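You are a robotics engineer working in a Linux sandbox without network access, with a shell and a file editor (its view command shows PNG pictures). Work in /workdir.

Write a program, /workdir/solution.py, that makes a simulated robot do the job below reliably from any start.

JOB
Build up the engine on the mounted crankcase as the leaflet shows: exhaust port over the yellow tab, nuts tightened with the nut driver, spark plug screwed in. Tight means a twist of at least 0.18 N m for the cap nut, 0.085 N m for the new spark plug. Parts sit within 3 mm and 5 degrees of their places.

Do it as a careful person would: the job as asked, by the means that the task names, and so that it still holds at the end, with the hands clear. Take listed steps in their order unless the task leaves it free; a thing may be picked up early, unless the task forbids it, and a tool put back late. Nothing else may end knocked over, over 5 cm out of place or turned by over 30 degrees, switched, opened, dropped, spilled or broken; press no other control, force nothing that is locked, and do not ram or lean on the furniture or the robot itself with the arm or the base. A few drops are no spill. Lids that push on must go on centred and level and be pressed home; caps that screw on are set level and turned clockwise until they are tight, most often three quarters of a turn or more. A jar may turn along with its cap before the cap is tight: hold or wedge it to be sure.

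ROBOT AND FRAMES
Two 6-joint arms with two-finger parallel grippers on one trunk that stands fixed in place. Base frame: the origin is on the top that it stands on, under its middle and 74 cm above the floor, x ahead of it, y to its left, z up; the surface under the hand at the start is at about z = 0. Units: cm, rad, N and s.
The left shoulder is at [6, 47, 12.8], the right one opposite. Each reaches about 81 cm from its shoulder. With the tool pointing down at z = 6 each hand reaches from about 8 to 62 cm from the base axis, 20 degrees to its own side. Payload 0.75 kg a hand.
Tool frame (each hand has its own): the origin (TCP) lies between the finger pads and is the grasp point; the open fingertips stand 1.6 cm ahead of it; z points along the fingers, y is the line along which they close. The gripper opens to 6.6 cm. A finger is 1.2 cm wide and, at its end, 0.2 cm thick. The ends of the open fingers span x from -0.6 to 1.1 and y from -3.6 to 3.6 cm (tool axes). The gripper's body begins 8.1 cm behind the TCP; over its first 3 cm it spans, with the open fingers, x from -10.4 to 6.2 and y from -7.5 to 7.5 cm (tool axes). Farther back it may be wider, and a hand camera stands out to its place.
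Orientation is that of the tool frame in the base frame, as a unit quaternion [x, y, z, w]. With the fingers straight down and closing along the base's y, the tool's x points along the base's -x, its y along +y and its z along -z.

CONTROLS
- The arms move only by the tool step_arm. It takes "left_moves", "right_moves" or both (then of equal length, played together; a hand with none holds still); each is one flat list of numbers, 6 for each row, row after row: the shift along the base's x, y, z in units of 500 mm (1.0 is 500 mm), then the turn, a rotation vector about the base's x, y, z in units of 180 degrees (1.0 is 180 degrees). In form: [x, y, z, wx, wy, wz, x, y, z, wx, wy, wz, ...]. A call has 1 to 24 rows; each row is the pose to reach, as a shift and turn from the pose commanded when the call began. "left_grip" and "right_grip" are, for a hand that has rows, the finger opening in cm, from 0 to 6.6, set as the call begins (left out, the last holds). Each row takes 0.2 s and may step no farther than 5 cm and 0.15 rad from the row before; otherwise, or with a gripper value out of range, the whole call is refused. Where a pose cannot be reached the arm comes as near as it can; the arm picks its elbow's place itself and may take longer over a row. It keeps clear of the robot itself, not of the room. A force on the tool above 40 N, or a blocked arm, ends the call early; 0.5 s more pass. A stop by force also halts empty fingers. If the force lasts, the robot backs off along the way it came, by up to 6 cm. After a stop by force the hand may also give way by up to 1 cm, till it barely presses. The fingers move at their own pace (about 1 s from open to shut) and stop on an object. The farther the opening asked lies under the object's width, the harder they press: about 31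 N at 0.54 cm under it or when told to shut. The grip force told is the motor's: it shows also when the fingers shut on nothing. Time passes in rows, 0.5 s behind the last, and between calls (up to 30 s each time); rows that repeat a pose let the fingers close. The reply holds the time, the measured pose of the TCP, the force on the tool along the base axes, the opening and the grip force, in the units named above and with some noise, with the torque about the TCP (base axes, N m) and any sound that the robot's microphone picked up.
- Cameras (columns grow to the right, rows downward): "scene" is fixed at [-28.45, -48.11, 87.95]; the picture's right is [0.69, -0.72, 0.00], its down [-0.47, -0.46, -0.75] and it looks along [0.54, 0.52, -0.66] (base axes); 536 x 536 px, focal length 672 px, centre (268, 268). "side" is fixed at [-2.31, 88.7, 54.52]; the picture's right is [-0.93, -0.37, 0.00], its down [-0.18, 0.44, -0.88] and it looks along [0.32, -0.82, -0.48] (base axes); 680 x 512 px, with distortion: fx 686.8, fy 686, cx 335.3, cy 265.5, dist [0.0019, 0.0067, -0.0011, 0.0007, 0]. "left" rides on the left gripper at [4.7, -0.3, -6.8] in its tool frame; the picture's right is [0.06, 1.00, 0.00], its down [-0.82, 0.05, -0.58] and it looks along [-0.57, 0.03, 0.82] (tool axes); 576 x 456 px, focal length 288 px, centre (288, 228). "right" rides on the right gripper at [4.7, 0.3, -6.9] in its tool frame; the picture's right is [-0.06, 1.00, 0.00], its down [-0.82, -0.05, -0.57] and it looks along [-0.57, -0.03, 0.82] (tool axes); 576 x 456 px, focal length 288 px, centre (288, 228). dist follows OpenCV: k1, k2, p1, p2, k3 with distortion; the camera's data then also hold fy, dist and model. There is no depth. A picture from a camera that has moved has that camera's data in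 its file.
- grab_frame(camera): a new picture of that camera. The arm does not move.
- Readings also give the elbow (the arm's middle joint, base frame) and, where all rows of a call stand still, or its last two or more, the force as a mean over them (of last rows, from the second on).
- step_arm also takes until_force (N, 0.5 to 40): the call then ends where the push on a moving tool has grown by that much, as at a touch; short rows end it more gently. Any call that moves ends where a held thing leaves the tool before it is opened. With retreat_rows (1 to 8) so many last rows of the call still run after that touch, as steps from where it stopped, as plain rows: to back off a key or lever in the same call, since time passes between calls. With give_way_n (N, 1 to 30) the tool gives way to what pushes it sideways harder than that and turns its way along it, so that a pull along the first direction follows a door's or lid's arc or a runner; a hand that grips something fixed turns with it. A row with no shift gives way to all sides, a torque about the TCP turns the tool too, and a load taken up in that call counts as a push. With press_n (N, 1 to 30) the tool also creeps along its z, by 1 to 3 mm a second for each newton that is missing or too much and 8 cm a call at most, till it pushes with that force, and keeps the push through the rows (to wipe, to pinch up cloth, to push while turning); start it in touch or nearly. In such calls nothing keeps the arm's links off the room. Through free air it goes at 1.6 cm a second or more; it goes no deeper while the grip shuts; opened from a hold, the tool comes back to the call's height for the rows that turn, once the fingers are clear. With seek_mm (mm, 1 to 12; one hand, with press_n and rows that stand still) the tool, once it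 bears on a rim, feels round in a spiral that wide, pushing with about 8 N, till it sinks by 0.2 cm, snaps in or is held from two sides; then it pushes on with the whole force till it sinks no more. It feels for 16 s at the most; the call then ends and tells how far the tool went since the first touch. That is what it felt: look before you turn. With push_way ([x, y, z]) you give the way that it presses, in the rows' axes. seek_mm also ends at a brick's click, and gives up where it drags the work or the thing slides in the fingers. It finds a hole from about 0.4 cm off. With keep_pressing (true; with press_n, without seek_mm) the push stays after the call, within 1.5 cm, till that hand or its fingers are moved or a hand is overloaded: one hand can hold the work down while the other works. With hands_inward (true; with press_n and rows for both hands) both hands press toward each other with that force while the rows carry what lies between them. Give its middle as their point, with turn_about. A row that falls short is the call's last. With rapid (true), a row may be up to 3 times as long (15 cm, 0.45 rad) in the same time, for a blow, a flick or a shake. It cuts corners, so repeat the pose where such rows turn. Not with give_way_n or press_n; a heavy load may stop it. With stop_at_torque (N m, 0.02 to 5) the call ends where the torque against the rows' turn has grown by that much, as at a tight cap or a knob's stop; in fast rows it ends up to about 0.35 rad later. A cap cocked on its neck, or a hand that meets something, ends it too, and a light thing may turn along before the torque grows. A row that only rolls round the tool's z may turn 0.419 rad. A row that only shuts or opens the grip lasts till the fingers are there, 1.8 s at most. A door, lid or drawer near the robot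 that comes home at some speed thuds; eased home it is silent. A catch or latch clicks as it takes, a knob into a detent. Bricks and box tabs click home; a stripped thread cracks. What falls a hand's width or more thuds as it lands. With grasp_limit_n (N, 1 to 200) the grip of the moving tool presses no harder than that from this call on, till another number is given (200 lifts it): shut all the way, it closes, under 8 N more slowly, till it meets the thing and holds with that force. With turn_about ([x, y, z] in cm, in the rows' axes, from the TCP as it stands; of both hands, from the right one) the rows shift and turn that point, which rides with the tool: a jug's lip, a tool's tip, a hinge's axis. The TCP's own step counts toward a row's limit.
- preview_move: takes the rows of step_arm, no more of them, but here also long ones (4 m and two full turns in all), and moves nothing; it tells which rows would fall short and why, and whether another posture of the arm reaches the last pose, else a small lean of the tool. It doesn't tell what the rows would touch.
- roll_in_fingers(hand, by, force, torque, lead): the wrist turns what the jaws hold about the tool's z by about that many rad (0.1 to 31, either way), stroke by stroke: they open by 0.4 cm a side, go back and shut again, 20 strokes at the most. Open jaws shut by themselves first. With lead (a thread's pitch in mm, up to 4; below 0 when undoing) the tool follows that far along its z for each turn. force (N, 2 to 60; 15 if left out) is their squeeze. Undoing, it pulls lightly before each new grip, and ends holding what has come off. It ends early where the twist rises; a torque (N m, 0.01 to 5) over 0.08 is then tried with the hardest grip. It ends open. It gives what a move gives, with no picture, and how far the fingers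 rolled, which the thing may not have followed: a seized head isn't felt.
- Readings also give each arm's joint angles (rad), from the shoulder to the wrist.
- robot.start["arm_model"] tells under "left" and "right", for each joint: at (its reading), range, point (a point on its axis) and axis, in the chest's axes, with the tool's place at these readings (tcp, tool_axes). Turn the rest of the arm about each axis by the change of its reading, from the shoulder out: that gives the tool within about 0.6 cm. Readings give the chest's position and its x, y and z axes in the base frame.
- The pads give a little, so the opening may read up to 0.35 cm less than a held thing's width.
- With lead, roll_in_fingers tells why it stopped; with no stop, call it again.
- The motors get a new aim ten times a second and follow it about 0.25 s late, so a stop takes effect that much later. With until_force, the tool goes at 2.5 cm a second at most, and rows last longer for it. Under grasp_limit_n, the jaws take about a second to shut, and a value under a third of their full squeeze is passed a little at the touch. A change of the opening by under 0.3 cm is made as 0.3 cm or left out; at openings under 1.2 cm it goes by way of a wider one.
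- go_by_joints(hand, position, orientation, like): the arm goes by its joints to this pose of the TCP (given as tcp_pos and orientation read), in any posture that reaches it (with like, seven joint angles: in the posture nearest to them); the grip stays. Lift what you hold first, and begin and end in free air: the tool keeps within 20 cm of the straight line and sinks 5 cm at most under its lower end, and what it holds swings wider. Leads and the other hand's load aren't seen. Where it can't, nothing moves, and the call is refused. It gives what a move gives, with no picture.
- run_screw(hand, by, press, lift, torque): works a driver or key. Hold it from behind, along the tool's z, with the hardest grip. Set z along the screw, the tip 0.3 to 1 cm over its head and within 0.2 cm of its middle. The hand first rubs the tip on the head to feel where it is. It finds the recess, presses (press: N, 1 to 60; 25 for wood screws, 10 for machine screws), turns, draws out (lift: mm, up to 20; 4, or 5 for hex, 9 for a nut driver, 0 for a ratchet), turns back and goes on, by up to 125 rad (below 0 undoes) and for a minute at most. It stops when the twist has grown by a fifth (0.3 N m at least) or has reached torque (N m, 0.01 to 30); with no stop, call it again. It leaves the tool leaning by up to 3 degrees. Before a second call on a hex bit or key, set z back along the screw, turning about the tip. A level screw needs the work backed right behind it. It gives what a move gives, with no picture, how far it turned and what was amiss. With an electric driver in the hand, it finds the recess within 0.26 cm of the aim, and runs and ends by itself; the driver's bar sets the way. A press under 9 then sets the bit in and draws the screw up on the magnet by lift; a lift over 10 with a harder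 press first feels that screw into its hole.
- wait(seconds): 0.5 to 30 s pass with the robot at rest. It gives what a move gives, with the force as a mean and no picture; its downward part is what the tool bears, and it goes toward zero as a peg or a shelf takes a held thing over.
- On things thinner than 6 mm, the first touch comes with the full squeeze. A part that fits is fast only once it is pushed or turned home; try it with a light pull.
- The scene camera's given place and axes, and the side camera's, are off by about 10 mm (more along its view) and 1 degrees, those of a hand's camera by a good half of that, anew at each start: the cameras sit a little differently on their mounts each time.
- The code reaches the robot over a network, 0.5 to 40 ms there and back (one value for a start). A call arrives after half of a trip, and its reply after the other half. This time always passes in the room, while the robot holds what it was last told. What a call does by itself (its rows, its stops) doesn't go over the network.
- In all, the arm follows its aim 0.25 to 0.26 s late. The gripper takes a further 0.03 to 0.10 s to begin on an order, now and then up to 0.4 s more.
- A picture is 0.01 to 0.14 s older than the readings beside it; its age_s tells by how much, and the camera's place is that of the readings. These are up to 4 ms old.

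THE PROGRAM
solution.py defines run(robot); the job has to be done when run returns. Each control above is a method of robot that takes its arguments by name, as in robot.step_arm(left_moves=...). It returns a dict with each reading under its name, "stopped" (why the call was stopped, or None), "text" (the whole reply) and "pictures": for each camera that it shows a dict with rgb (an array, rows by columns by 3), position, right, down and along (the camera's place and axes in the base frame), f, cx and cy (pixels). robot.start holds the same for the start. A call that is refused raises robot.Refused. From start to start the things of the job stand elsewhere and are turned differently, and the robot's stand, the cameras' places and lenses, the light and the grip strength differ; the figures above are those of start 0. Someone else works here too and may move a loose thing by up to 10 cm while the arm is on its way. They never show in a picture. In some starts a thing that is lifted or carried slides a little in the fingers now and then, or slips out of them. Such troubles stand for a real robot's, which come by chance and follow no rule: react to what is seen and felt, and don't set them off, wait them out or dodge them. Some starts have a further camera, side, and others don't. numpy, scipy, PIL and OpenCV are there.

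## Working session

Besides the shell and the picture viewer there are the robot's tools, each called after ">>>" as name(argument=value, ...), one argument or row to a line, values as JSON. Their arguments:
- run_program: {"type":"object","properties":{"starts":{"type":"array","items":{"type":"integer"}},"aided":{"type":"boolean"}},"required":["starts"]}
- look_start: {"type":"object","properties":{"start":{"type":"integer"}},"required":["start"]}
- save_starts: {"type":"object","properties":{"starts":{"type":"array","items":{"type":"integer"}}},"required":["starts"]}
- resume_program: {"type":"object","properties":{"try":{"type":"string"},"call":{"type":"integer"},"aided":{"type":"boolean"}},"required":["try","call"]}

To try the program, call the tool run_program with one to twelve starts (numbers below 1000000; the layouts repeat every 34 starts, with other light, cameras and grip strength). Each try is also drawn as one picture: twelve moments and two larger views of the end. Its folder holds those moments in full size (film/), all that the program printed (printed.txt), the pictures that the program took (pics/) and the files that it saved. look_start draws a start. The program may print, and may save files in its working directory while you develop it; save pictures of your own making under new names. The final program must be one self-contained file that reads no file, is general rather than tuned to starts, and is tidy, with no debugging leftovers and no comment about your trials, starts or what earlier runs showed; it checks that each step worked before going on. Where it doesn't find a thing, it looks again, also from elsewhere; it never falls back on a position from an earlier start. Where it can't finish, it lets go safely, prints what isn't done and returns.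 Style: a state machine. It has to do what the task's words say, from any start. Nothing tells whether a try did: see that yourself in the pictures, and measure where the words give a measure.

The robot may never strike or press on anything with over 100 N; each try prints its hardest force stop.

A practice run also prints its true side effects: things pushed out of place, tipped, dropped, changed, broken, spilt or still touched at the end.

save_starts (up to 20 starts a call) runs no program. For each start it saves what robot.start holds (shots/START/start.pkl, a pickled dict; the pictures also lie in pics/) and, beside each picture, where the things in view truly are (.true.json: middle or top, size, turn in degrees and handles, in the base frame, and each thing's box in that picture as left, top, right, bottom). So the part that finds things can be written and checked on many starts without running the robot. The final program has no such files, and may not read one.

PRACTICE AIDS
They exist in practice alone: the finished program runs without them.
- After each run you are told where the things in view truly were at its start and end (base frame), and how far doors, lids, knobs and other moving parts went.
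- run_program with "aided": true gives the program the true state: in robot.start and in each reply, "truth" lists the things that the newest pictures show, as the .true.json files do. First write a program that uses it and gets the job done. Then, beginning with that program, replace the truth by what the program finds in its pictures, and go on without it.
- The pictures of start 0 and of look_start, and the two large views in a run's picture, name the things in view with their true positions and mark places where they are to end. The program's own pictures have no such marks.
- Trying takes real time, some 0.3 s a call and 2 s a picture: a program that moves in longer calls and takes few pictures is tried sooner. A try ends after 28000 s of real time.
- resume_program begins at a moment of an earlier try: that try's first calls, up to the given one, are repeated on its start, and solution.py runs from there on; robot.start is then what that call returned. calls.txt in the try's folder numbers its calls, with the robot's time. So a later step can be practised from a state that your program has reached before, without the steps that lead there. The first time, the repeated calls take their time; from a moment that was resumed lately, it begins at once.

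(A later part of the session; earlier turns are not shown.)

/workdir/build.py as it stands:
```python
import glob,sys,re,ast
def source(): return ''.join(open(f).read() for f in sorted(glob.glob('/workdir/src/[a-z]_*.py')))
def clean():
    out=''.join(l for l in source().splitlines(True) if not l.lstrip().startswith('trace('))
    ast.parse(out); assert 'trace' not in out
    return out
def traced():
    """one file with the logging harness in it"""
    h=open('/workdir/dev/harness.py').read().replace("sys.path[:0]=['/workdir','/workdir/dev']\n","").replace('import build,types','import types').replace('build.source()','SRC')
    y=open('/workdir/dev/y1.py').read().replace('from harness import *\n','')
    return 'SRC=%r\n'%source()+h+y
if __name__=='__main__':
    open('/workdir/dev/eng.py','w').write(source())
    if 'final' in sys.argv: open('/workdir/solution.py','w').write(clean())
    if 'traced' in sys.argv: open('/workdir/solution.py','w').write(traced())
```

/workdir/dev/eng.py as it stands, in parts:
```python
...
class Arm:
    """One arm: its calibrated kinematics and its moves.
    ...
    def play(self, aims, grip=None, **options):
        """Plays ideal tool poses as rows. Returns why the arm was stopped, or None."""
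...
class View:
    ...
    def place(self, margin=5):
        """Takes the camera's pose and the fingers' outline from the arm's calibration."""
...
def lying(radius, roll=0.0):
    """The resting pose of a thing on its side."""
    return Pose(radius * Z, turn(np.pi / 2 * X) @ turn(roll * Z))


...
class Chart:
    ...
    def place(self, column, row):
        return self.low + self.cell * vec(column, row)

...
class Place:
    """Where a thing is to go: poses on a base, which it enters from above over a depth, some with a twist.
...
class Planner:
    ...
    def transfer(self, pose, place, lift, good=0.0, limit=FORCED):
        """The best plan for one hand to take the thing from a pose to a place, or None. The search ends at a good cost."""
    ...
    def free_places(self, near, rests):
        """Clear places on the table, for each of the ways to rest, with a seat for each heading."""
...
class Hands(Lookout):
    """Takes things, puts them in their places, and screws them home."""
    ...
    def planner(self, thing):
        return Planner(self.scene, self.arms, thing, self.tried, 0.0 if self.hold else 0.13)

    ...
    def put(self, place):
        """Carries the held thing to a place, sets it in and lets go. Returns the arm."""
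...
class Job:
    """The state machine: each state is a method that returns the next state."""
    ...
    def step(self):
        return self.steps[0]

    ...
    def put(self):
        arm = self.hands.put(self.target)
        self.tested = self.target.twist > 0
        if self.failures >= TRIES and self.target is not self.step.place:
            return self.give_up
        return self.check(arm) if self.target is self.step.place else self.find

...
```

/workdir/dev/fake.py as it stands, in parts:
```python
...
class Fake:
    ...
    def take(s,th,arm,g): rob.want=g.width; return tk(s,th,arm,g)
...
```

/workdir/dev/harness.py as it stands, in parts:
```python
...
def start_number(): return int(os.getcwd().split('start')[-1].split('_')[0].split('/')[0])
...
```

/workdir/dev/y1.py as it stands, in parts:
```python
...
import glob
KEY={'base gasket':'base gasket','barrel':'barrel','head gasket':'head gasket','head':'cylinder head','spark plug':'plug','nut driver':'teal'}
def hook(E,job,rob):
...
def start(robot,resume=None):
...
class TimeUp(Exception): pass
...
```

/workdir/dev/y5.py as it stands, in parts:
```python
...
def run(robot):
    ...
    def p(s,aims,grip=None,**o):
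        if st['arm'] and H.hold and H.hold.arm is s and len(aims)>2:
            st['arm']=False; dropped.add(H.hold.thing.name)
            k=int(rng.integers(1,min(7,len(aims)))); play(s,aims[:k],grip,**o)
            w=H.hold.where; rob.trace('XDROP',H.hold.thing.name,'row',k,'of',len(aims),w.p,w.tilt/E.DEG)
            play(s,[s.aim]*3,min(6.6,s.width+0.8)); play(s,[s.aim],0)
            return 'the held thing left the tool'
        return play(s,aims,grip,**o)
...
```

```bash
cd /workdir && cat dev/harness.py | head -70; cat > dev/y6.py <<'EOF'
"""recovery test: each kind of thing is let fall once, anywhere on its carry; the barrel is toppled in half the starts"""
from y1 import *
def run(robot):
    E,job,rob,state=start(robot); H=job.hands; n=start_number(); rng=np.random.default_rng(n+6)
    S=job.steps; job.steps=S[:6]+S[8:10]+S[12:]
    E.TRIES=7; dropped=set(); st={'arm':False,'topple':n%2==0}
    carry=E.Hands.carry; play=E.Arm.play; take=E.Job.take
    def t(s):
        b=s.scene.barrel
        if s.step.thing is b and st['topple']:
            st['topple']=False; dropped.add('barrel'); pl=H.planner(b); old=b.pose
            for seats in pl.free_places(b.pose.p,[E.lying(3.0,r*np.pi/2) for r in rng.permutation([0,2,-1])]):
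                plan=pl.transfer(b.pose,E.Place(None,[seats[k] for k in rng.permutation(8)]),2.0,6.0)
                if plan: break
            s.target=E.Place(None,[plan.seat]); H.take(b,plan.arm,plan.grasp); H.put(s.target)
            rob.trace('XDROP toppled',b.pose(b.centre),b.pose.R[2]); b.pose=old; s.failures=1; H.tried=[]
            return s.find
        return take(s)
    t.__name__='take'; E.Job.take=t
    def c(s,place):
        name=s.hold.thing.name
        st['arm']=name not in dropped and (name!='nut driver' or n%4<2 or 'nut 1' not in job.step.words)
        try: return carry(s,place)
        finally: st['arm']=False
    def p(s,aims,grip=None,**o):
        if st['arm'] and H.hold and H.hold.arm is s and len(aims)>2 and rng.random()<0.8:
            st['arm']=False; dropped.add(H.hold.thing.name)
            k=int(rng.integers(1,len(aims)-1)); play(s,aims[:k],grip,**o)
            w=H.hold.where; rob.trace('XDROP',H.hold.thing.name,'row',k,'of',len(aims),w.p,w.tilt/E.DEG)
            play(s,[s.aim]*3,min(6.6,s.width+0.8)); play(s,[s.aim],0)
            return 'the held thing left the tool'
        return play(s,aims,grip,**o)
    E.Hands.carry=c; E.Arm.play=p
    def give_up(s):
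        rob.trace('XGIVEUP',s.steps and s.step.words)
        if not s.steps or s.step.thing.turns==4 and s.step.thing not in s.scene.gaskets: return s.finish
        s.left_out.append(s.steps.pop(0)); s.failures=0; s.tested=False; H.tried=[]
        while s.steps and (s.step.thing is s.left_out[-1].thing or s.step.place.base is s.left_out[-1].thing): s.steps.pop(0)
        return s.find if s.steps else s.finish
    E.Job.give_up=give_up
    tr=E.trace
    def trace(*a):
        tr(*a)
        if a[0]=='==' and time.time()-rob.t0>60*80: raise TimeUp()
    E.trace=trace
    try: job.run(getattr(job,state))
    except TimeUp: rob.trace('TIME UP')
    except Exception: rob.trace(traceback.format_exc()); raise
EOF
cat runs/022_start1/solution.py; python3 build.py; cd dev; timeout 300 python3 fake.py 3 4 | tail -3
```

```text
"""development harness: call counting, tracing, snapshots"""
import sys,os,pickle,time,importlib.util,traceback,json,gzip
import numpy as np
np.set_printoptions(suppress=True,linewidth=200,precision=2)
sys.path[:0]=['/workdir','/workdir/dev']
class Proxy:
    def __init__(s,robot,n=0): s._r=robot; s.start=robot.start; s.Refused=robot.Refused; s.n=n; s.truth={}; s.last_truth=[]; s.t=robot.start.get('time',0); s.f=open('log.txt','w'); s.note(robot.start); s.t0=time.time()
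    def note(s,o):
        s.t=o.get('time',s.t)
        if o.get('truth'): s.last_truth=o['truth']
    def __getattr__(s,name):
        fn=getattr(s._r,name)
        def call(**a):
            s.n+=1; o=fn(**a); s.note(o)
            if name not in('step_arm','grab_frame','go_by_joints') or o.get('stopped') or 'press_n' in a:
                extra=[l for l in o['text'].split('\n') if not l.startswith(('left','right','chest','time'))]
                s.trace('  >',name,{k:v for k,v in a.items() if 'moves' not in k},'|',o.get('stopped'),'|',' '.join(extra)[:400])
            elif 'sound' in o['text']: s.trace('  > sound',[l for l in o['text'].split('\n') if 'sound' in l])
            return o
        return call
    def trace(s,*a):
        print('[%d %.0fs]'%(s.n,s.t),*[round(float(x),3) if isinstance(x,(float,np.floating)) else x for x in a],file=s.f,flush=True)
def load_module():
    import build,types
    m=types.ModuleType('eng'); sys.modules['eng']=m; src=build.source(); open('eng_used.py','w').write(src); exec(compile(src,os.path.abspath('eng_used.py'),'exec'),m.__dict__); return m
def snapshot(job,rob,name):
    for a in job.arms: a.robot=None
    try: pickle.dump((job,rob.n),open(f'snap_{name}.pkl','wb'))
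    finally:
        for a in job.arms: a.robot=rob
    rob.trace('SNAP',name,'call',rob.n,'real %.0f'%(time.time()-rob.t0))
def restore(robot,path):
    job,n=pickle.load(open(path,'rb')); rob=Proxy(robot,n)
    for a in job.arms: a.robot=rob
    return job,rob
def start_number(): return int(os.getcwd().split('start')[-1].split('_')[0].split('/')[0])
def true_things(n):
    import glob
    T={}
    for f in glob.glob(f'/workdir/shots/{n%34}/pics/*.true.json'):
        for t in json.load(open(f))['things']: T[t['name'],tuple(t['centre'])]=t
    return list(T.values())

def record_moves(E):
    """log each play for the friction model"""
    play=E.Arm.play; f=open('moves.pkl','wb')
    def p(s,aims,grip=None,**o):
        q0=s.q.copy(); a0=s.ideal_joints(s.aim); r=play(s,aims,grip,**o)
        pickle.dump(dict(side=s.side,n=s.robot.n,q0=q0,a0=a0,aims=np.array([s.ideal_joints(a) for a in aims]),q=s.q.copy(),stop=r,opt=o,grip=grip,width=s.width,force=s.force,moment=s.reply[s.side+'_moment']),f); f.flush(); return r
    E.Arm.play=p
import sys; sys.path[:0]=["/workdir/dev"]
from y5 import run
   port on engine True 2
   The engine is built.
016_start11 sim 928 calls 412 cpu 52
```

```bash
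cd /workdir && printf 'import sys; sys.path[:0]=["/workdir/dev"]\nfrom y6 import run\n' > solution.py
```

```text
(no output)
```

>>> run_program(
  starts=[2,4,6,8,12,14,1,5,11,23,29,31],
  aided=true,
)

```text
start 2: the program ran to its end; ended at 1708 s after 915 calls; force stops 1, the hardest at 40 N; side effects: none; picture: runs/031_start2/film.png
truly, at the start (base frame, cm): green base gasket middle [31.3, 33.4, 1.6], turned -93.0 degrees; finned cylinder barrel middle [40.8, -2.0, 2.7], turned -91.0 degrees; copper head gasket middle [30.8, 23.8, 1.6], turned -93.0 degrees; cylinder head middle [37.0, 9.1, 1.3], turned -16.0 degrees; cap nut middle [18.5, -12.2, 0.7], turned -160.0 degrees; cap nut middle [22.2, -5.9, 1.5], turned 116.0 degrees; cap nut middle [36.4, -35.1, 0.7], turned -17.0 degrees; cap nut middle [39.8, -31.6, 0.7], turned -21.0 degrees; new spark plug middle [8.9, -17.5, 1.0], turned 151.0 degrees; peg board middle [30.5, -29.9, 1.0], turned -92.0 degrees; gasket rest middle [31.1, 28.6, 0.8], turned -93.0 degrees; teal nut driver middle [38.6, -46.5, 8.5], turned -67.0 degrees; engine leaflet middle [60.0, -3.4, 13.3], turned -91.0 degrees; nut driver stand middle [38.6, -46.5, 2.0], turned -67.0 degrees
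truly, at the end (base frame, cm): green base gasket middle [27.0, -3.0, 9.9], turned 180.0 degrees; finned cylinder barrel middle [26.4, -3.0, 12.6], turned -90.0 degrees; copper head gasket middle [27.1, -3.1, 15.4], turned 0.0 degrees; cylinder head middle [27.0, -3.0, 16.8], turned -1.0 degrees; cap nut middle [18.5, -12.2, 0.7], turned -160.0 degrees; cap nut middle [23.2, -8.4, 1.5], turned 109.0 degrees; cap nut middle [24.8, -5.2, 17.4], turned 54.0 degrees; cap nut middle [29.2, -0.8, 17.4], turned 65.0 degrees; new spark plug middle [27.0, -3.0, 19.8], turned -179.0 degrees; teal nut driver middle [38.5, -46.5, 8.5], turned -127.0 degrees; nut driver stand middle [38.5, -46.6, 2.0], turned -67.0 degrees; peg board middle [30.5, -29.9, 1.0], turned -92.0 degrees; gasket rest middle [31.1, 28.6, 0.8], turned -93.0 degrees
Trouble: the left arm was stopped on its way.
Trouble: the base gasket is not where it was.
Trouble: the base gasket is not where it was.
Trouble: the base gasket is not where it was.
Done: fit the base gasket.
Trouble: the barrel can't be put in its place as it is held.
Done: fit the barrel.
Trouble: the left arm was stopped on its way.
Done: fit the head gasket.
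Trouble: the left arm was stopped on its way.
Done: fit the head.
Trouble: the right arm was stopped on its way.
Done: start cap nut 1.
Trouble: the right arm was stopped on its way.
Done: start cap nut 2.
Done: tighten cap nut 1.
Trouble: the right arm was stopped on its way.
Trouble: the nut driver can't be put in its place as it is held.
Done: tighten cap nut 2.
Done: put the driver back.
Trouble: the left arm was stopped on its way.
Trouble: the right hand was stopped on its way up.
Done: screw in the spark plug.
The engine is built.

start 4: the program ran to its end; ended at 1474 s after 771 calls; force stops 0; side effects: none; picture: runs/031_start4/film.png
truly, at the start (base frame, cm): green base gasket middle [35.0, 30.5, 1.6], turned -105.0 degrees; finned cylinder barrel middle [15.6, 29.7, 2.7], turned -70.0 degrees; copper head gasket middle [32.5, 21.3, 1.6], turned -105.0 degrees; cylinder head middle [38.1, 10.6, 1.3], turned 74.0 degrees; cap nut middle [30.6, 0.2, 0.7], turned 29.0 degrees; cap nut middle [26.4, -0.6, 1.5], turned 142.0 degrees; cap nut middle [9.3, 3.3, 0.7], turned 83.0 degrees; cap nut middle [29.9, -15.0, 2.3], turned -23.0 degrees; new spark plug middle [30.5, -29.1, 1.0], turned 166.0 degrees; gasket rest middle [33.8, 25.9, 0.8], turned -105.0 degrees; peg board middle [25.4, -14.8, 1.0], turned -68.0 degrees; engine leaflet middle [54.4, 5.3, 13.3], turned -91.0 degrees
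truly, at the end (base frame, cm): green base gasket middle [22.1, 2.0, 9.9], turned 180.0 degrees; finned cylinder barrel middle [21.4, 2.0, 12.7], turned -90.0 degrees; copper head gasket middle [33.5, 5.4, 0.1], turned -49.0 degrees; cylinder head middle [22.4, 2.1, 18.9], turned 25.0 degrees; cap nut middle [30.6, 0.2, 0.7], turned 29.0 degrees; cap nut middle [26.4, -0.6, 1.5], turned 142.0 degrees; cap nut middle [9.3, 3.3, 0.7], turned 83.0 degrees; cap nut middle [29.9, -15.0, 2.3], turned -23.0 degrees; new spark plug middle [30.5, -29.1, 1.0], turned 166.0 degrees; teal nut driver middle [39.4, -43.0, 8.5], turned -112.0 degrees; nut driver stand middle [39.4, -43.0, 2.0], turned -112.0 degrees; gasket rest middle [33.8, 25.9, 0.8], turned -105.0 degrees
Trouble: the left arm was stopped on its way.
Done: fit the base gasket.
Done: fit the barrel.
Trouble: the left arm was stopped on its way.
Trouble: the head gasket is nowhere to be seen.
Trouble: the head gasket is nowhere to be seen.
Trouble: the head gasket is nowhere to be seen.
Trouble: the head gasket is nowhere to be seen.
Trouble: the head gasket is nowhere to be seen.
Trouble: the head gasket is nowhere to be seen.
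Trouble: the left arm was stopped on its way.
Trouble: no hand can take or push the head as it lies.
Trouble: no hand can take or push the head as it lies.
Trouble: no hand can take or push the head as it lies.
Not done: fit the head gasket; fit the head; start cap nut 1; start cap nut 2; tighten cap nut 1; tighten cap nut 2; put the driver back; screw in the spark plug.

start 6: the program ran to its end; ended at 1086 s after 556 calls; force stops 0; side effects: none; picture: runs/031_start6/film.png
truly, at the start (base frame, cm): green base gasket middle [26.4, 30.5, 1.6], turned -84.0 degrees; finned cylinder barrel middle [8.6, -7.8, 2.7], turned 79.0 degrees; copper head gasket middle [27.5, 21.0, 1.6], turned -84.0 degrees; cylinder head middle [22.0, 4.5, 1.3], turned -36.0 degrees; cap nut middle [11.6, -1.1, 0.7], turned 60.0 degrees; cap nut middle [17.6, -35.2, 0.7], turned -6.0 degrees; cap nut middle [38.8, -12.4, 0.7], turned 176.0 degrees; cap nut middle [26.9, -4.8, 1.5], turned 161.0 degrees; new spark plug middle [9.6, -20.1, 1.0], turned -72.0 degrees; gasket rest middle [27.0, 25.7, 0.8], turned -84.0 degrees; engine leaflet middle [53.6, -2.3, 13.3], turned -87.0 degrees; peg board middle [26.0, -35.0, 1.0], turned -90.0 degrees; teal nut driver middle [38.7, -44.8, 8.5], turned -61.0 degrees
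truly, at the end (base frame, cm): green base gasket middle [22.0, -8.0, 9.9], turned -90.0 degrees; finned cylinder barrel middle [21.5, -8.0, 12.7], turned -90.0 degrees; copper head gasket middle [22.0, -8.0, 15.4], turned -180.0 degrees; cylinder head middle [-4.7, 5.9, 3.0], turned 19.0 degrees; cap nut middle [11.6, -1.1, 0.7], turned 60.0 degrees; cap nut middle [17.6, -35.2, 0.7], turned -6.0 degrees; cap nut middle [38.8, -12.4, 0.7], turned 176.0 degrees; cap nut middle [26.9, -4.8, 1.5], turned 161.0 degrees; new spark plug middle [9.6, -20.1, 1.0], turned -72.0 degrees; teal nut driver middle [38.7, -44.8, 8.5], turned -61.0 degrees; nut driver stand middle [38.7, -44.8, 2.0], turned -61.0 degrees; peg board middle [26.0, -35.0, 1.0], turned -90.0 degrees; gasket rest middle [27.0, 25.7, 0.8], turned -84.0 degrees
Trouble: the left arm was stopped on its way.
Done: fit the base gasket.
Done: fit the barrel.
Trouble: the head gasket is not where it was.
Trouble: the left arm was stopped on its way.
Done: fit the head gasket.
Trouble: the right arm was stopped on its way.
Trouble: the head is nowhere to be seen.
Trouble: no hand can take or push the head as it lies.
Trouble: no hand can take or push the head as it lies.
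Trouble: the head is nowhere to be seen.
Not done: fit the head; start cap nut 1; start cap nut 2; tighten cap nut 1; tighten cap nut 2; put the driver back; screw in the spark plug.

start 8: the program ran to its end; ended at 1349 s after 748 calls; force stops 0; side effects: none; picture: runs/031_start8/film.png
truly, at the start (base frame, cm): green base gasket middle [23.3, 29.8, 1.6], turned -75.0 degrees; finned cylinder barrel middle [0.6, 15.2, 2.7], turned -65.0 degrees; copper head gasket middle [25.8, 20.6, 1.6], turned -75.0 degrees; cylinder head middle [13.9, 28.0, 1.3], turned -91.0 degrees; cap nut middle [34.2, -4.9, 0.7], turned 64.0 degrees; cap nut middle [25.8, 1.6, 0.7], turned 72.0 degrees; cap nut middle [26.8, -23.3, 0.7], turned -80.0 degrees; cap nut middle [15.8, -28.4, 0.7], turned 93.0 degrees; new spark plug middle [30.8, 8.7, 1.0], turned -33.0 degrees; gasket rest middle [24.6, 25.2, 0.8], turned -75.0 degrees; engine leaflet middle [49.6, 5.8, 13.3], turned -83.0 degrees; peg board middle [20.7, -21.9, 1.0], turned -81.0 degrees; teal nut driver middle [28.1, -37.9, 8.5], turned -99.0 degrees; nut driver stand middle [28.1, -37.9, 2.0], turned -99.0 degrees
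truly, at the end (base frame, cm): green base gasket middle [17.0, 6.9, 9.9], turned -90.0 degrees; finned cylinder barrel middle [16.4, 7.0, 12.6], turned -90.0 degrees; copper head gasket middle [17.0, 7.0, 15.4], turned -90.0 degrees; cylinder head middle [17.0, 7.0, 16.8], turned -91.0 degrees; cap nut middle [19.1, 9.1, 18.1], turned -59.0 degrees; cap nut middle [25.8, 1.6, 0.7], turned 72.0 degrees; cap nut middle [14.8, 4.9, 18.1], turned -105.0 degrees; cap nut middle [15.8, -28.4, 0.7], turned 93.0 degrees; new spark plug middle [17.0, 7.0, 19.8], turned -2.0 degrees; nut driver stand middle [28.1, -37.9, 2.0], turned -99.0 degrees; teal nut driver middle [22.8, -35.8, 1.3], turned -40.0 degrees; gasket rest middle [24.6, 25.2, 0.8], turned -75.0 degrees; peg board middle [20.6, -22.0, 1.0], turned -81.0 degrees
Trouble: the left arm was stopped on its way.
Done: fit the base gasket.
Trouble: the barrel is not where it was.
Done: fit the barrel.
Trouble: the left arm was stopped on its way.
Done: fit the head gasket.
Trouble: the left arm was stopped on its way.
Done: fit the head.
Trouble: the right arm was stopped on its way.
Trouble: the cap nut 1 can't be put in its place as it is held.
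Trouble: the cap nut 1 can't be put in its place as it is held.
Done: start cap nut 1.
Trouble: the left arm was stopped on its way.
Done: start cap nut 2.
Trouble: the right arm was stopped on its way.
Trouble: no hand can take or push the nut driver as it lies.
Trouble: no hand can take or push the nut driver as it lies.
Trouble: no hand can take or push the nut driver as it lies.
Trouble: the left arm was stopped on its way.
Done: screw in the spark plug.
Not done: tighten cap nut 1.

start 12: the program ran to its end; ended at 1626 s after 821 calls; force stops 0; side effects: none; picture: runs/031_start12/film.png
truly, at the start (base frame, cm): green base gasket middle [34.7, 29.3, 1.6], turned -90.0 degrees; finned cylinder barrel middle [37.7, -15.2, 2.7], turned 165.0 degrees; copper head gasket middle [34.7, 19.7, 1.6], turned -90.0 degrees; cylinder head middle [37.0, 6.3, 1.3], turned -96.0 degrees; cap nut middle [23.4, -29.4, 0.7], turned 18.0 degrees; cap nut middle [28.1, -32.9, 2.3], turned -130.0 degrees; cap nut middle [19.0, -24.3, 0.7], turned -74.0 degrees; cap nut middle [27.4, -20.6, 0.7], turned 18.0 degrees; new spark plug middle [16.6, -4.0, 1.0], turned 161.0 degrees; gasket rest middle [34.7, 24.5, 0.8], turned -90.0 degrees; peg board middle [31.0, -30.0, 1.0], turned -90.0 degrees; engine leaflet middle [56.9, 2.2, 13.3], turned -93.0 degrees; teal nut driver middle [32.4, -44.5, 8.5], turned -100.0 degrees; nut driver stand middle [32.4, -44.5, 2.0], turned -100.0 degrees
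truly, at the end (base frame, cm): green base gasket middle [27.0, -3.0, 9.9], turned -89.0 degrees; finned cylinder barrel middle [26.5, -3.0, 12.7], turned -90.0 degrees; copper head gasket middle [27.0, -3.0, 15.4], turned 90.0 degrees; cylinder head middle [42.8, -14.1, 1.3], turned 165.0 degrees; cap nut middle [23.4, -29.4, 0.7], turned 18.0 degrees; cap nut middle [28.1, -32.9, 2.3], turned -130.0 degrees; cap nut middle [19.0, -24.3, 0.7], turned -74.0 degrees; cap nut middle [27.4, -20.6, 0.7], turned 18.0 degrees; new spark plug middle [16.6, -4.0, 1.0], turned 161.0 degrees; teal nut driver middle [32.4, -44.5, 8.5], turned -100.0 degrees; nut driver stand middle [32.4, -44.5, 2.0], turned -100.0 degrees; peg board middle [31.0, -30.0, 1.0], turned -90.0 degrees; gasket rest middle [34.7, 24.5, 0.8], turned -90.0 degrees
Trouble: the left arm was stopped on its way.
Done: fit the base gasket.
Trouble: the barrel is not where it was.
Done: fit the barrel.
Done: fit the head gasket.
Trouble: the left arm was stopped on its way.
Trouble: the head does not go into its place.
Trouble: the head does not go into its place.
Trouble: the head does not go into its place.
Trouble: the head does not go into its place.
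Trouble: the head does not go into its place.
Trouble: the head does not go into its place.
Not done: fit the head; start cap nut 1; start cap nut 2; tighten cap nut 1; tighten cap nut 2; put the driver back; screw in the spark plug.

start 14: the program ran to its end; ended at 2067 s after 966 calls; force stops 0; side effects: none; picture: runs/031_start14/film.png
truly, at the start (base frame, cm): green base gasket middle [44.3, 40.0, 1.6], turned -108.0 degrees; finned cylinder barrel middle [46.4, 5.7, 2.7], turned -9.0 degrees; copper head gasket middle [41.3, 30.9, 1.6], turned -108.0 degrees; cylinder head middle [20.4, 20.3, 1.3], turned 67.0 degrees; cap nut middle [44.3, -31.4, 0.7], turned -108.0 degrees; cap nut middle [24.1, -23.4, 0.7], turned -179.0 degrees; cap nut middle [24.7, -8.2, 0.7], turned -146.0 degrees; cap nut middle [27.1, -7.8, 0.7], turned -89.0 degrees; new spark plug middle [23.1, -12.3, 1.0], turned -7.0 degrees; peg board middle [36.0, -25.0, 1.0], turned -90.0 degrees; gasket rest middle [42.8, 35.5, 0.8], turned -108.0 degrees; teal nut driver middle [47.3, -39.5, 8.5], turned -82.0 degrees; engine leaflet middle [66.2, 5.2, 13.3], turned -92.0 degrees
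truly, at the end (base frame, cm): green base gasket middle [32.0, 2.0, 9.9], turned -90.0 degrees; finned cylinder barrel middle [31.4, 2.0, 12.6], turned -90.0 degrees; copper head gasket middle [32.1, 2.0, 15.4], turned -90.0 degrees; cylinder head middle [32.0, 1.9, 16.8], turned -91.0 degrees; cap nut middle [33.5, 4.3, 18.0], turned -91.0 degrees; cap nut middle [29.8, -0.2, 17.4], turned 128.0 degrees; cap nut middle [25.0, -7.9, 0.7], turned -135.0 degrees; cap nut middle [27.1, -7.8, 0.7], turned -89.0 degrees; new spark plug middle [32.0, 1.9, 19.8], turned 56.0 degrees; nut driver stand middle [47.3, -39.4, 2.0], turned -82.0 degrees; gasket rest middle [42.8, 35.5, 0.8], turned -108.0 degrees; peg board middle [36.0, -25.0, 1.0], turned -90.0 degrees
Trouble: the left arm was stopped on its way.
Done: fit the base gasket.
Done: fit the barrel.
Trouble: the left arm was stopped on its way.
Done: fit the head gasket.
Trouble: the left arm was stopped on its way.
Done: fit the head.
Trouble: the right arm was stopped on its way.
Done: start cap nut 1.
Trouble: the right arm was stopped on its way.
Trouble: no hand can take or push the cap nut 2 as it lies.
Trouble: the cap nut 2 is nowhere to be seen.
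Trouble: no hand can take or push the cap nut 2 as it lies.
Trouble: no hand can take the cap nut 2.
Done: tighten cap nut 1.
Trouble: the left arm has no clear way.
Trouble: the left arm has no clear way.
Trouble: the left arm was stopped on its way.
Trouble: the nut driver can't be put in its place as it is held.
Trouble: the nut driver can't be put in its place as it is held.
Trouble: the nut driver can't be put in its place as it is held.
Trouble: the nut driver can't be put in its place as it is held.
Trouble: the right arm was stopped on its way.
Done: screw in the spark plug.
Not done: start cap nut 2; tighten cap nut 2.

start 1: the program ran to its end; ended at 754 s after 351 calls; force stops 0; side effects: none; picture: runs/031_start1/film.png
truly, at the start (base frame, cm): green base gasket middle [49.6, 36.3, 1.6], turned -76.0 degrees; finned cylinder barrel middle [18.2, 3.0, 2.7], turned 144.0 degrees; copper head gasket middle [52.0, 27.0, 1.6], turned -76.0 degrees; cylinder head middle [35.0, 47.0, 1.3], turned 32.0 degrees; cap nut middle [35.8, -25.4, 0.7], turned -119.0 degrees; cap nut middle [30.7, -38.2, 0.7], turned 52.0 degrees; cap nut middle [27.1, 9.8, 0.7], turned -55.0 degrees; cap nut middle [45.9, -12.8, 0.7], turned -136.0 degrees; new spark plug middle [36.9, -9.6, 1.0], turned 118.0 degrees; peg board middle [28.5, -28.5, 1.0], turned -64.0 degrees; gasket rest middle [50.8, 31.6, 0.8], turned -76.0 degrees; engine leaflet middle [61.4, -2.1, 13.3], turned -98.0 degrees; teal nut driver middle [27.0, -45.5, 8.5], turned -107.0 degrees
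truly, at the end (base frame, cm): green base gasket middle [32.0, 2.0, 9.9], turned -180.0 degrees; finned cylinder barrel middle [-2.0, 9.8, 3.4], turned 115.0 degrees; copper head gasket middle [52.0, 27.0, 1.6], turned -76.0 degrees; cylinder head middle [35.0, 47.0, 1.3], turned 32.0 degrees; cap nut middle [35.8, -25.4, 0.7], turned -119.0 degrees; cap nut middle [30.7, -38.2, 0.7], turned 52.0 degrees; cap nut middle [27.1, 9.8, 0.7], turned -55.0 degrees; cap nut middle [45.9, -12.8, 0.7], turned -136.0 degrees; new spark plug middle [36.9, -9.6, 1.0], turned 118.0 degrees; teal nut driver middle [27.0, -45.5, 8.5], turned -107.0 degrees; nut driver stand middle [27.0, -45.5, 2.0], turned -107.0 degrees; peg board middle [28.5, -28.5, 1.0], turned -64.0 degrees; gasket rest middle [50.8, 31.6, 0.8], turned -76.0 degrees
Trouble: the left arm was stopped on its way.
Done: fit the base gasket.
Trouble: the right arm was stopped on its way.
Trouble: the barrel is nowhere to be seen.
Trouble: no hand can take or push the barrel as it lies.
Trouble: no hand can take or push the barrel as it lies.
Trouble: no hand can take the barrel.
Not done: fit the barrel; fit the head gasket; fit the head; start cap nut 1; start cap nut 2; tighten cap nut 1; tighten cap nut 2; put the driver back; screw in the spark plug.

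start 5: the program ran to its end; ended at 1445 s after 736 calls; force stops 0; side effects: none; picture: runs/031_start5/film.png
truly, at the start (base frame, cm): green base gasket middle [21.0, 25.1, 1.6], turned -57.0 degrees; finned cylinder barrel middle [-0.3, 10.6, 2.7], turned -76.0 degrees; copper head gasket middle [26.3, 17.1, 1.6], turned -57.0 degrees; cylinder head middle [12.1, 4.1, 1.3], turned -61.0 degrees; cap nut middle [33.0, 2.2, 0.7], turned 130.0 degrees; cap nut middle [29.0, -4.6, 0.7], turned -19.0 degrees; cap nut middle [12.8, -20.4, 0.7], turned -69.0 degrees; cap nut middle [33.5, 8.0, 0.7], turned 50.0 degrees; new spark plug middle [40.0, -20.5, 1.0], turned -154.0 degrees; engine leaflet middle [49.7, 11.7, 13.3], turned -98.0 degrees; gasket rest middle [23.6, 21.1, 0.8], turned -57.0 degrees; peg board middle [21.7, -18.1, 1.0], turned -123.0 degrees; teal nut driver middle [34.9, -41.8, 8.5], turned -116.0 degrees; nut driver stand middle [34.9, -41.8, 2.0], turned -116.0 degrees
truly, at the end (base frame, cm): green base gasket middle [22.0, 2.0, 9.9], turned 0.0 degrees; finned cylinder barrel middle [21.5, 2.1, 12.6], turned -90.0 degrees; copper head gasket middle [22.1, 1.9, 15.4], turned -180.0 degrees; cylinder head middle [22.0, 2.1, 16.8], turned 0.0 degrees; cap nut middle [24.1, 4.2, 17.4], turned 98.0 degrees; cap nut middle [51.1, -21.6, 0.7], turned -52.0 degrees; cap nut middle [12.8, -20.4, 0.7], turned -69.0 degrees; cap nut middle [19.8, -0.1, 17.4], turned -95.0 degrees; new spark plug middle [47.0, -11.0, 1.0], turned -98.0 degrees; teal nut driver middle [34.8, -42.0, 8.5], turned -85.0 degrees; nut driver stand middle [34.8, -42.1, 2.0], turned -116.0 degrees; gasket rest middle [23.7, 21.1, 0.8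], turned -57.0 degrees
Trouble: the left arm was stopped on its way.
Done: fit the base gasket.
Trouble: the left arm was stopped on its way.
Done: fit the barrel.
Trouble: the left arm was stopped on its way.
Done: fit the head gasket.
Trouble: the left arm was stopped on its way.
Done: fit the head.
Trouble: the left arm was stopped on its way.
Done: start cap nut 1.
Trouble: the left arm was stopped on its way.
Done: start cap nut 2.
Trouble: the right arm was stopped on its way.
Done: tighten cap nut 1.
Done: tighten cap nut 2.
Done: put the driver back.
Trouble: the right arm was stopped on its way.
Trouble: no hand can take or push the spark plug as it lies.
Trouble: no hand can take or push the spark plug as it lies.
Trouble: no hand can take or push the spark plug as it lies.
Not done: screw in the spark plug.

start 11: the program ran to its end; ended at 1866 s after 1057 calls; force stops 0; side effects: none; picture: runs/031_start11/film.png
truly, at the start (base frame, cm): green base gasket middle [32.0, 29.8, 1.6], turned -124.0 degrees; finned cylinder barrel middle [43.6, -9.1, 2.7], turned -102.0 degrees; copper head gasket middle [26.6, 21.8, 1.6], turned -124.0 degrees; cylinder head middle [34.7, 4.4, 1.3], turned -10.0 degrees; cap nut middle [32.1, -46.0, 0.7], turned -39.0 degrees; cap nut middle [26.8, -9.8, 1.5], turned -10.0 degrees; cap nut middle [26.0, -17.6, 0.7], turned -73.0 degrees; cap nut middle [22.5, -33.1, 2.3], turned 129.0 degrees; new spark plug middle [47.2, -31.1, 1.0], turned 82.0 degrees; peg board middle [27.9, -29.9, 1.0], turned -105.0 degrees; teal nut driver middle [47.9, -48.5, 8.5], turned -88.0 degrees; gasket rest middle [29.3, 25.8, 0.8], turned -124.0 degrees; nut driver stand middle [47.9, -48.5, 2.0], turned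 -88.0 degrees; engine leaflet middle [65.5, -7.2, 13.3], turned -93.0 degrees
truly, at the end (base frame, cm): green base gasket middle [32.0, -7.9, 9.9], turned -90.0 degrees; finned cylinder barrel middle [31.5, -8.0, 12.6], turned -91.0 degrees; copper head gasket middle [32.1, -8.0, 15.4], turned 0.0 degrees; cylinder head middle [32.0, -8.0, 16.8], turned 1.0 degrees; cap nut middle [29.9, -10.1, 17.4], turned -174.0 degrees; cap nut middle [26.8, -9.8, 1.5], turned -10.0 degrees; cap nut middle [26.0, -17.6, 0.7], turned -73.0 degrees; cap nut middle [34.2, -5.8, 17.4], turned 95.0 degrees; new spark plug middle [32.0, -8.0, 19.8], turned -46.0 degrees; teal nut driver middle [47.7, -48.4, 8.5], turned 32.0 degrees; nut driver stand middle [47.7, -48.4, 2.0], turned -88.0 degrees; peg board middle [27.9, -29.9, 1.0], turned -105.0 degrees; gasket rest middle [29.2, 25.8, 0.8], turned -123.0 degrees
Trouble: the left arm was stopped on its way.
Done: fit the base gasket.
Trouble: the right arm was stopped on its way.
Trouble: the barrel can't be put in its place as it is held.
Trouble: the barrel does not go into its place.
Trouble: the barrel does not go into its place.
Trouble: the barrel can't be put in its place as it is held.
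Done: fit the barrel.
Trouble: the left arm was stopped on its way.
Done: fit the head gasket.
Trouble: the left arm was stopped on its way.
Done: fit the head.
Trouble: the right arm was stopped on its way.
Done: start cap nut 1.
Trouble: the right arm was stopped on its way.
Done: start cap nut 2.
Done: tighten cap nut 1.
Trouble: the right arm was stopped on its way.
Done: tighten cap nut 2.
Done: put the driver back.
Trouble: the right arm was stopped on its way.
Done: screw in the spark plug.
The engine is built.

start 23: the program ran to its end; ended at 1868 s after 935 calls; force stops 0; side effects: none; picture: runs/031_start23/film.png
truly, at the start (base frame, cm): green base gasket middle [40.8, 23.0, 1.6], turned -107.0 degrees; finned cylinder barrel middle [24.3, 20.3, 2.7], turned 92.0 degrees; copper head gasket middle [38.0, 13.8, 1.6], turned -107.0 degrees; cylinder head middle [16.0, 33.3, 1.3], turned 33.0 degrees; cap nut middle [24.1, -4.0, 0.7], turned -92.0 degrees; cap nut middle [25.8, -24.9, 2.3], turned 18.0 degrees; cap nut middle [30.7, -9.1, 0.7], turned 68.0 degrees; cap nut middle [37.6, -6.0, 0.7], turned 66.0 degrees; new spark plug middle [44.3, -34.4, 1.0], turned 23.0 degrees; peg board middle [25.6, -23.3, 1.0], turned -126.0 degrees; teal nut driver middle [29.7, -40.7, 8.5], turned -112.0 degrees; gasket rest middle [39.4, 18.4, 0.8], turned -107.0 degrees; engine leaflet middle [61.5, -9.9, 13.3], turned -96.0 degrees; nut driver stand middle [29.7, -40.7, 2.0], turned -112.0 degrees
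truly, at the end (base frame, cm): green base gasket middle [32.0, 1.9, 9.9], turned -90.0 degrees; finned cylinder barrel middle [31.4, 2.0, 12.6], turned -90.0 degrees; copper head gasket middle [32.1, 2.1, 15.4], turned -91.0 degrees; cylinder head middle [32.0, 2.0, 16.8], turned 180.0 degrees; cap nut middle [24.1, -4.0, 0.7], turned -92.0 degrees; cap nut middle [34.1, 4.2, 17.4], turned -175.0 degrees; cap nut middle [30.7, -9.1, 0.7], turned 68.0 degrees; cap nut middle [29.8, -0.1, 17.4], turned 125.0 degrees; new spark plug middle [32.0, 2.0, 19.8], turned 105.0 degrees; teal nut driver middle [29.7, -40.8, 8.5], turned 99.0 degrees; nut driver stand middle [29.7, -40.9, 2.0], turned -112.0 degrees; peg board middle [25.4, -23.6, 1.0], turned -127.0 degrees
Trouble: the left arm was stopped on its way.
Done: fit the base gasket.
Trouble: the left arm was stopped on its way.
Done: fit the barrel.
Trouble: the left arm was stopped on its way.
Done: fit the head gasket.
Trouble: the left arm was stopped on its way.
Done: fit the head.
Trouble: the right arm was stopped on its way.
Done: start cap nut 1.
Trouble: the right arm was stopped on its way.
Trouble: the cap nut 2 can't be put in its place as it is held.
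Done: start cap nut 2.
Done: tighten cap nut 1.
Trouble: the left arm was stopped on its way.
Done: tighten cap nut 2.
Done: put the driver back.
Trouble: the right arm was stopped on its way.
Trouble: the spark plug is nowhere to be seen.
Done: screw in the spark plug.
The engine is built.

start 29: the program ran to its end; ended at 1355 s after 694 calls; force stops 0; side effects: none; picture: runs/031_start29/film.png
truly, at the start (base frame, cm): green base gasket middle [30.6, 36.2, 1.6], turned -59.0 degrees; finned cylinder barrel middle [41.7, 16.6, 2.7], turned -77.0 degrees; copper head gasket middle [35.7, 28.0, 1.6], turned -59.0 degrees; cylinder head middle [16.4, 27.4, 1.3], turned -72.0 degrees; cap nut middle [34.7, -9.1, 0.7], turned 12.0 degrees; cap nut middle [40.7, -11.2, 0.7], turned 158.0 degrees; cap nut middle [44.3, -7.3, 0.7], turned -79.0 degrees; cap nut middle [45.0, 7.1, 0.7], turned -20.0 degrees; new spark plug middle [17.3, -13.5, 1.0], turned -69.0 degrees; gasket rest middle [33.1, 32.1, 0.8], turned -59.0 degrees; peg board middle [31.0, -25.0, 1.0], turned -90.0 degrees; engine leaflet middle [61.6, 6.4, 13.3], turned -92.0 degrees
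truly, at the end (base frame, cm): green base gasket middle [27.0, 2.0, 9.9], turned 90.0 degrees; finned cylinder barrel middle [26.5, 2.0, 12.6], turned -90.0 degrees; copper head gasket middle [26.9, 2.0, 15.4], turned -90.0 degrees; cylinder head middle [27.0, 2.0, 16.8], turned -91.0 degrees; cap nut middle [34.7, -9.1, 0.7], turned 12.0 degrees; cap nut middle [40.7, -11.2, 0.7], turned 158.0 degrees; cap nut middle [29.2, 4.1, 17.4], turned -98.0 degrees; cap nut middle [24.8, -0.2, 17.4], turned 175.0 degrees; new spark plug middle [27.0, 2.0, 19.8], turned 90.0 degrees; teal nut driver middle [22.8, -45.1, 8.5], turned 170.0 degrees; nut driver stand middle [22.8, -45.1, 2.0], turned -70.0 degrees; gasket rest middle [33.1, 32.1, 0.8], turned -59.0 degrees; peg board middle [31.0, -25.0, 1.0], turned -90.0 degrees
Trouble: the left arm was stopped on its way.
Done: fit the base gasket.
Done: fit the barrel.
Trouble: the left arm was stopped on its way.
Done: fit the head gasket.
Trouble: the left arm was stopped on its way.
Done: fit the head.
Trouble: the cap nut 1 is not where it was.
Done: start cap nut 1.
Trouble: the cap nut 2 can't be put in its place as it is held.
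Trouble: the right arm was stopped on its way.
Done: start cap nut 2.
Done: tighten cap nut 1.
Trouble: the left arm was stopped on its way.
Done: tighten cap nut 2.
Done: put the driver back.
Trouble: the right arm was stopped on its way.
Done: screw in the spark plug.
The engine is built.

start 31: the program ran to its end; ended at 1187 s after 649 calls; force stops 0; side effects: none; picture: runs/031_start31/film.png
truly, at the start (base frame, cm): green base gasket middle [32.4, 40.5, 1.6], turned -86.0 degrees; finned cylinder barrel middle [-0.5, 18.4, 2.7], turned -140.0 degrees; copper head gasket middle [33.2, 30.9, 1.6], turned -86.0 degrees; cylinder head middle [24.0, 19.2, 1.3], turned 161.0 degrees; cap nut middle [13.2, -18.2, 0.7], turned -158.0 degrees; cap nut middle [29.1, -28.3, 2.3], turned 174.0 degrees; cap nut middle [9.7, 9.7, 0.7], turned 10.0 degrees; cap nut middle [26.7, -3.4, 0.7], turned 113.0 degrees; new spark plug middle [19.0, -7.2, 1.0], turned -82.0 degrees; teal nut driver middle [25.1, -40.1, 8.5], turned -125.0 degrees; gasket rest middle [32.8, 35.7, 0.8], turned -86.0 degrees; nut driver stand middle [25.1, -40.1, 2.0], turned -125.0 degrees; peg board middle [26.1, -20.7, 1.0], turned -97.0 degrees
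truly, at the end (base frame, cm): green base gasket middle [17.0, 7.0, 9.9], turned 180.0 degrees; finned cylinder barrel middle [16.5, 7.0, 12.6], turned -90.0 degrees; copper head gasket middle [17.0, 7.0, 15.4], turned -180.0 degrees; cylinder head middle [17.0, 7.0, 16.8], turned 1.0 degrees; cap nut middle [13.2, -18.2, 0.7], turned -158.0 degrees; cap nut middle [19.2, 9.2, 17.4], turned -98.0 degrees; cap nut middle [9.7, 9.7, 0.7], turned 10.0 degrees; cap nut middle [14.8, 4.8, 17.4], turned 58.0 degrees; new spark plug middle [18.0, -1.1, 1.0], turned -100.0 degrees; teal nut driver middle [25.0, -40.1, 8.5], turned -95.0 degrees; nut driver stand middle [25.0, -40.2, 2.0], turned -125.0 degrees; gasket rest middle [32.8, 35.7, 0.8], turned -86.0 degrees; peg board middle [26.1, -20.7, 1.0], turned -97.0 degrees
Trouble: the left arm was stopped on its way.
Done: fit the base gasket.
Trouble: the left arm was stopped on its way.
Done: fit the barrel.
Trouble: the left arm was stopped on its way.
Done: fit the head gasket.
Trouble: the left arm was stopped on its way.
Done: fit the head.
Trouble: the left arm was stopped on its way.
Done: start cap nut 1.
Trouble: the right arm was stopped on its way.
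Done: start cap nut 2.
Done: tighten cap nut 1.
Trouble: the left arm was stopped on its way.
Done: tighten cap nut 2.
Done: put the driver back.
Trouble: the right arm was stopped on its way.
Trouble: no hand can take or push the spark plug as it lies.
Trouble: no hand can take or push the spark plug as it lies.
Trouble: no hand can take or push the spark plug as it lies.
Not done: screw in the spark plug.
```

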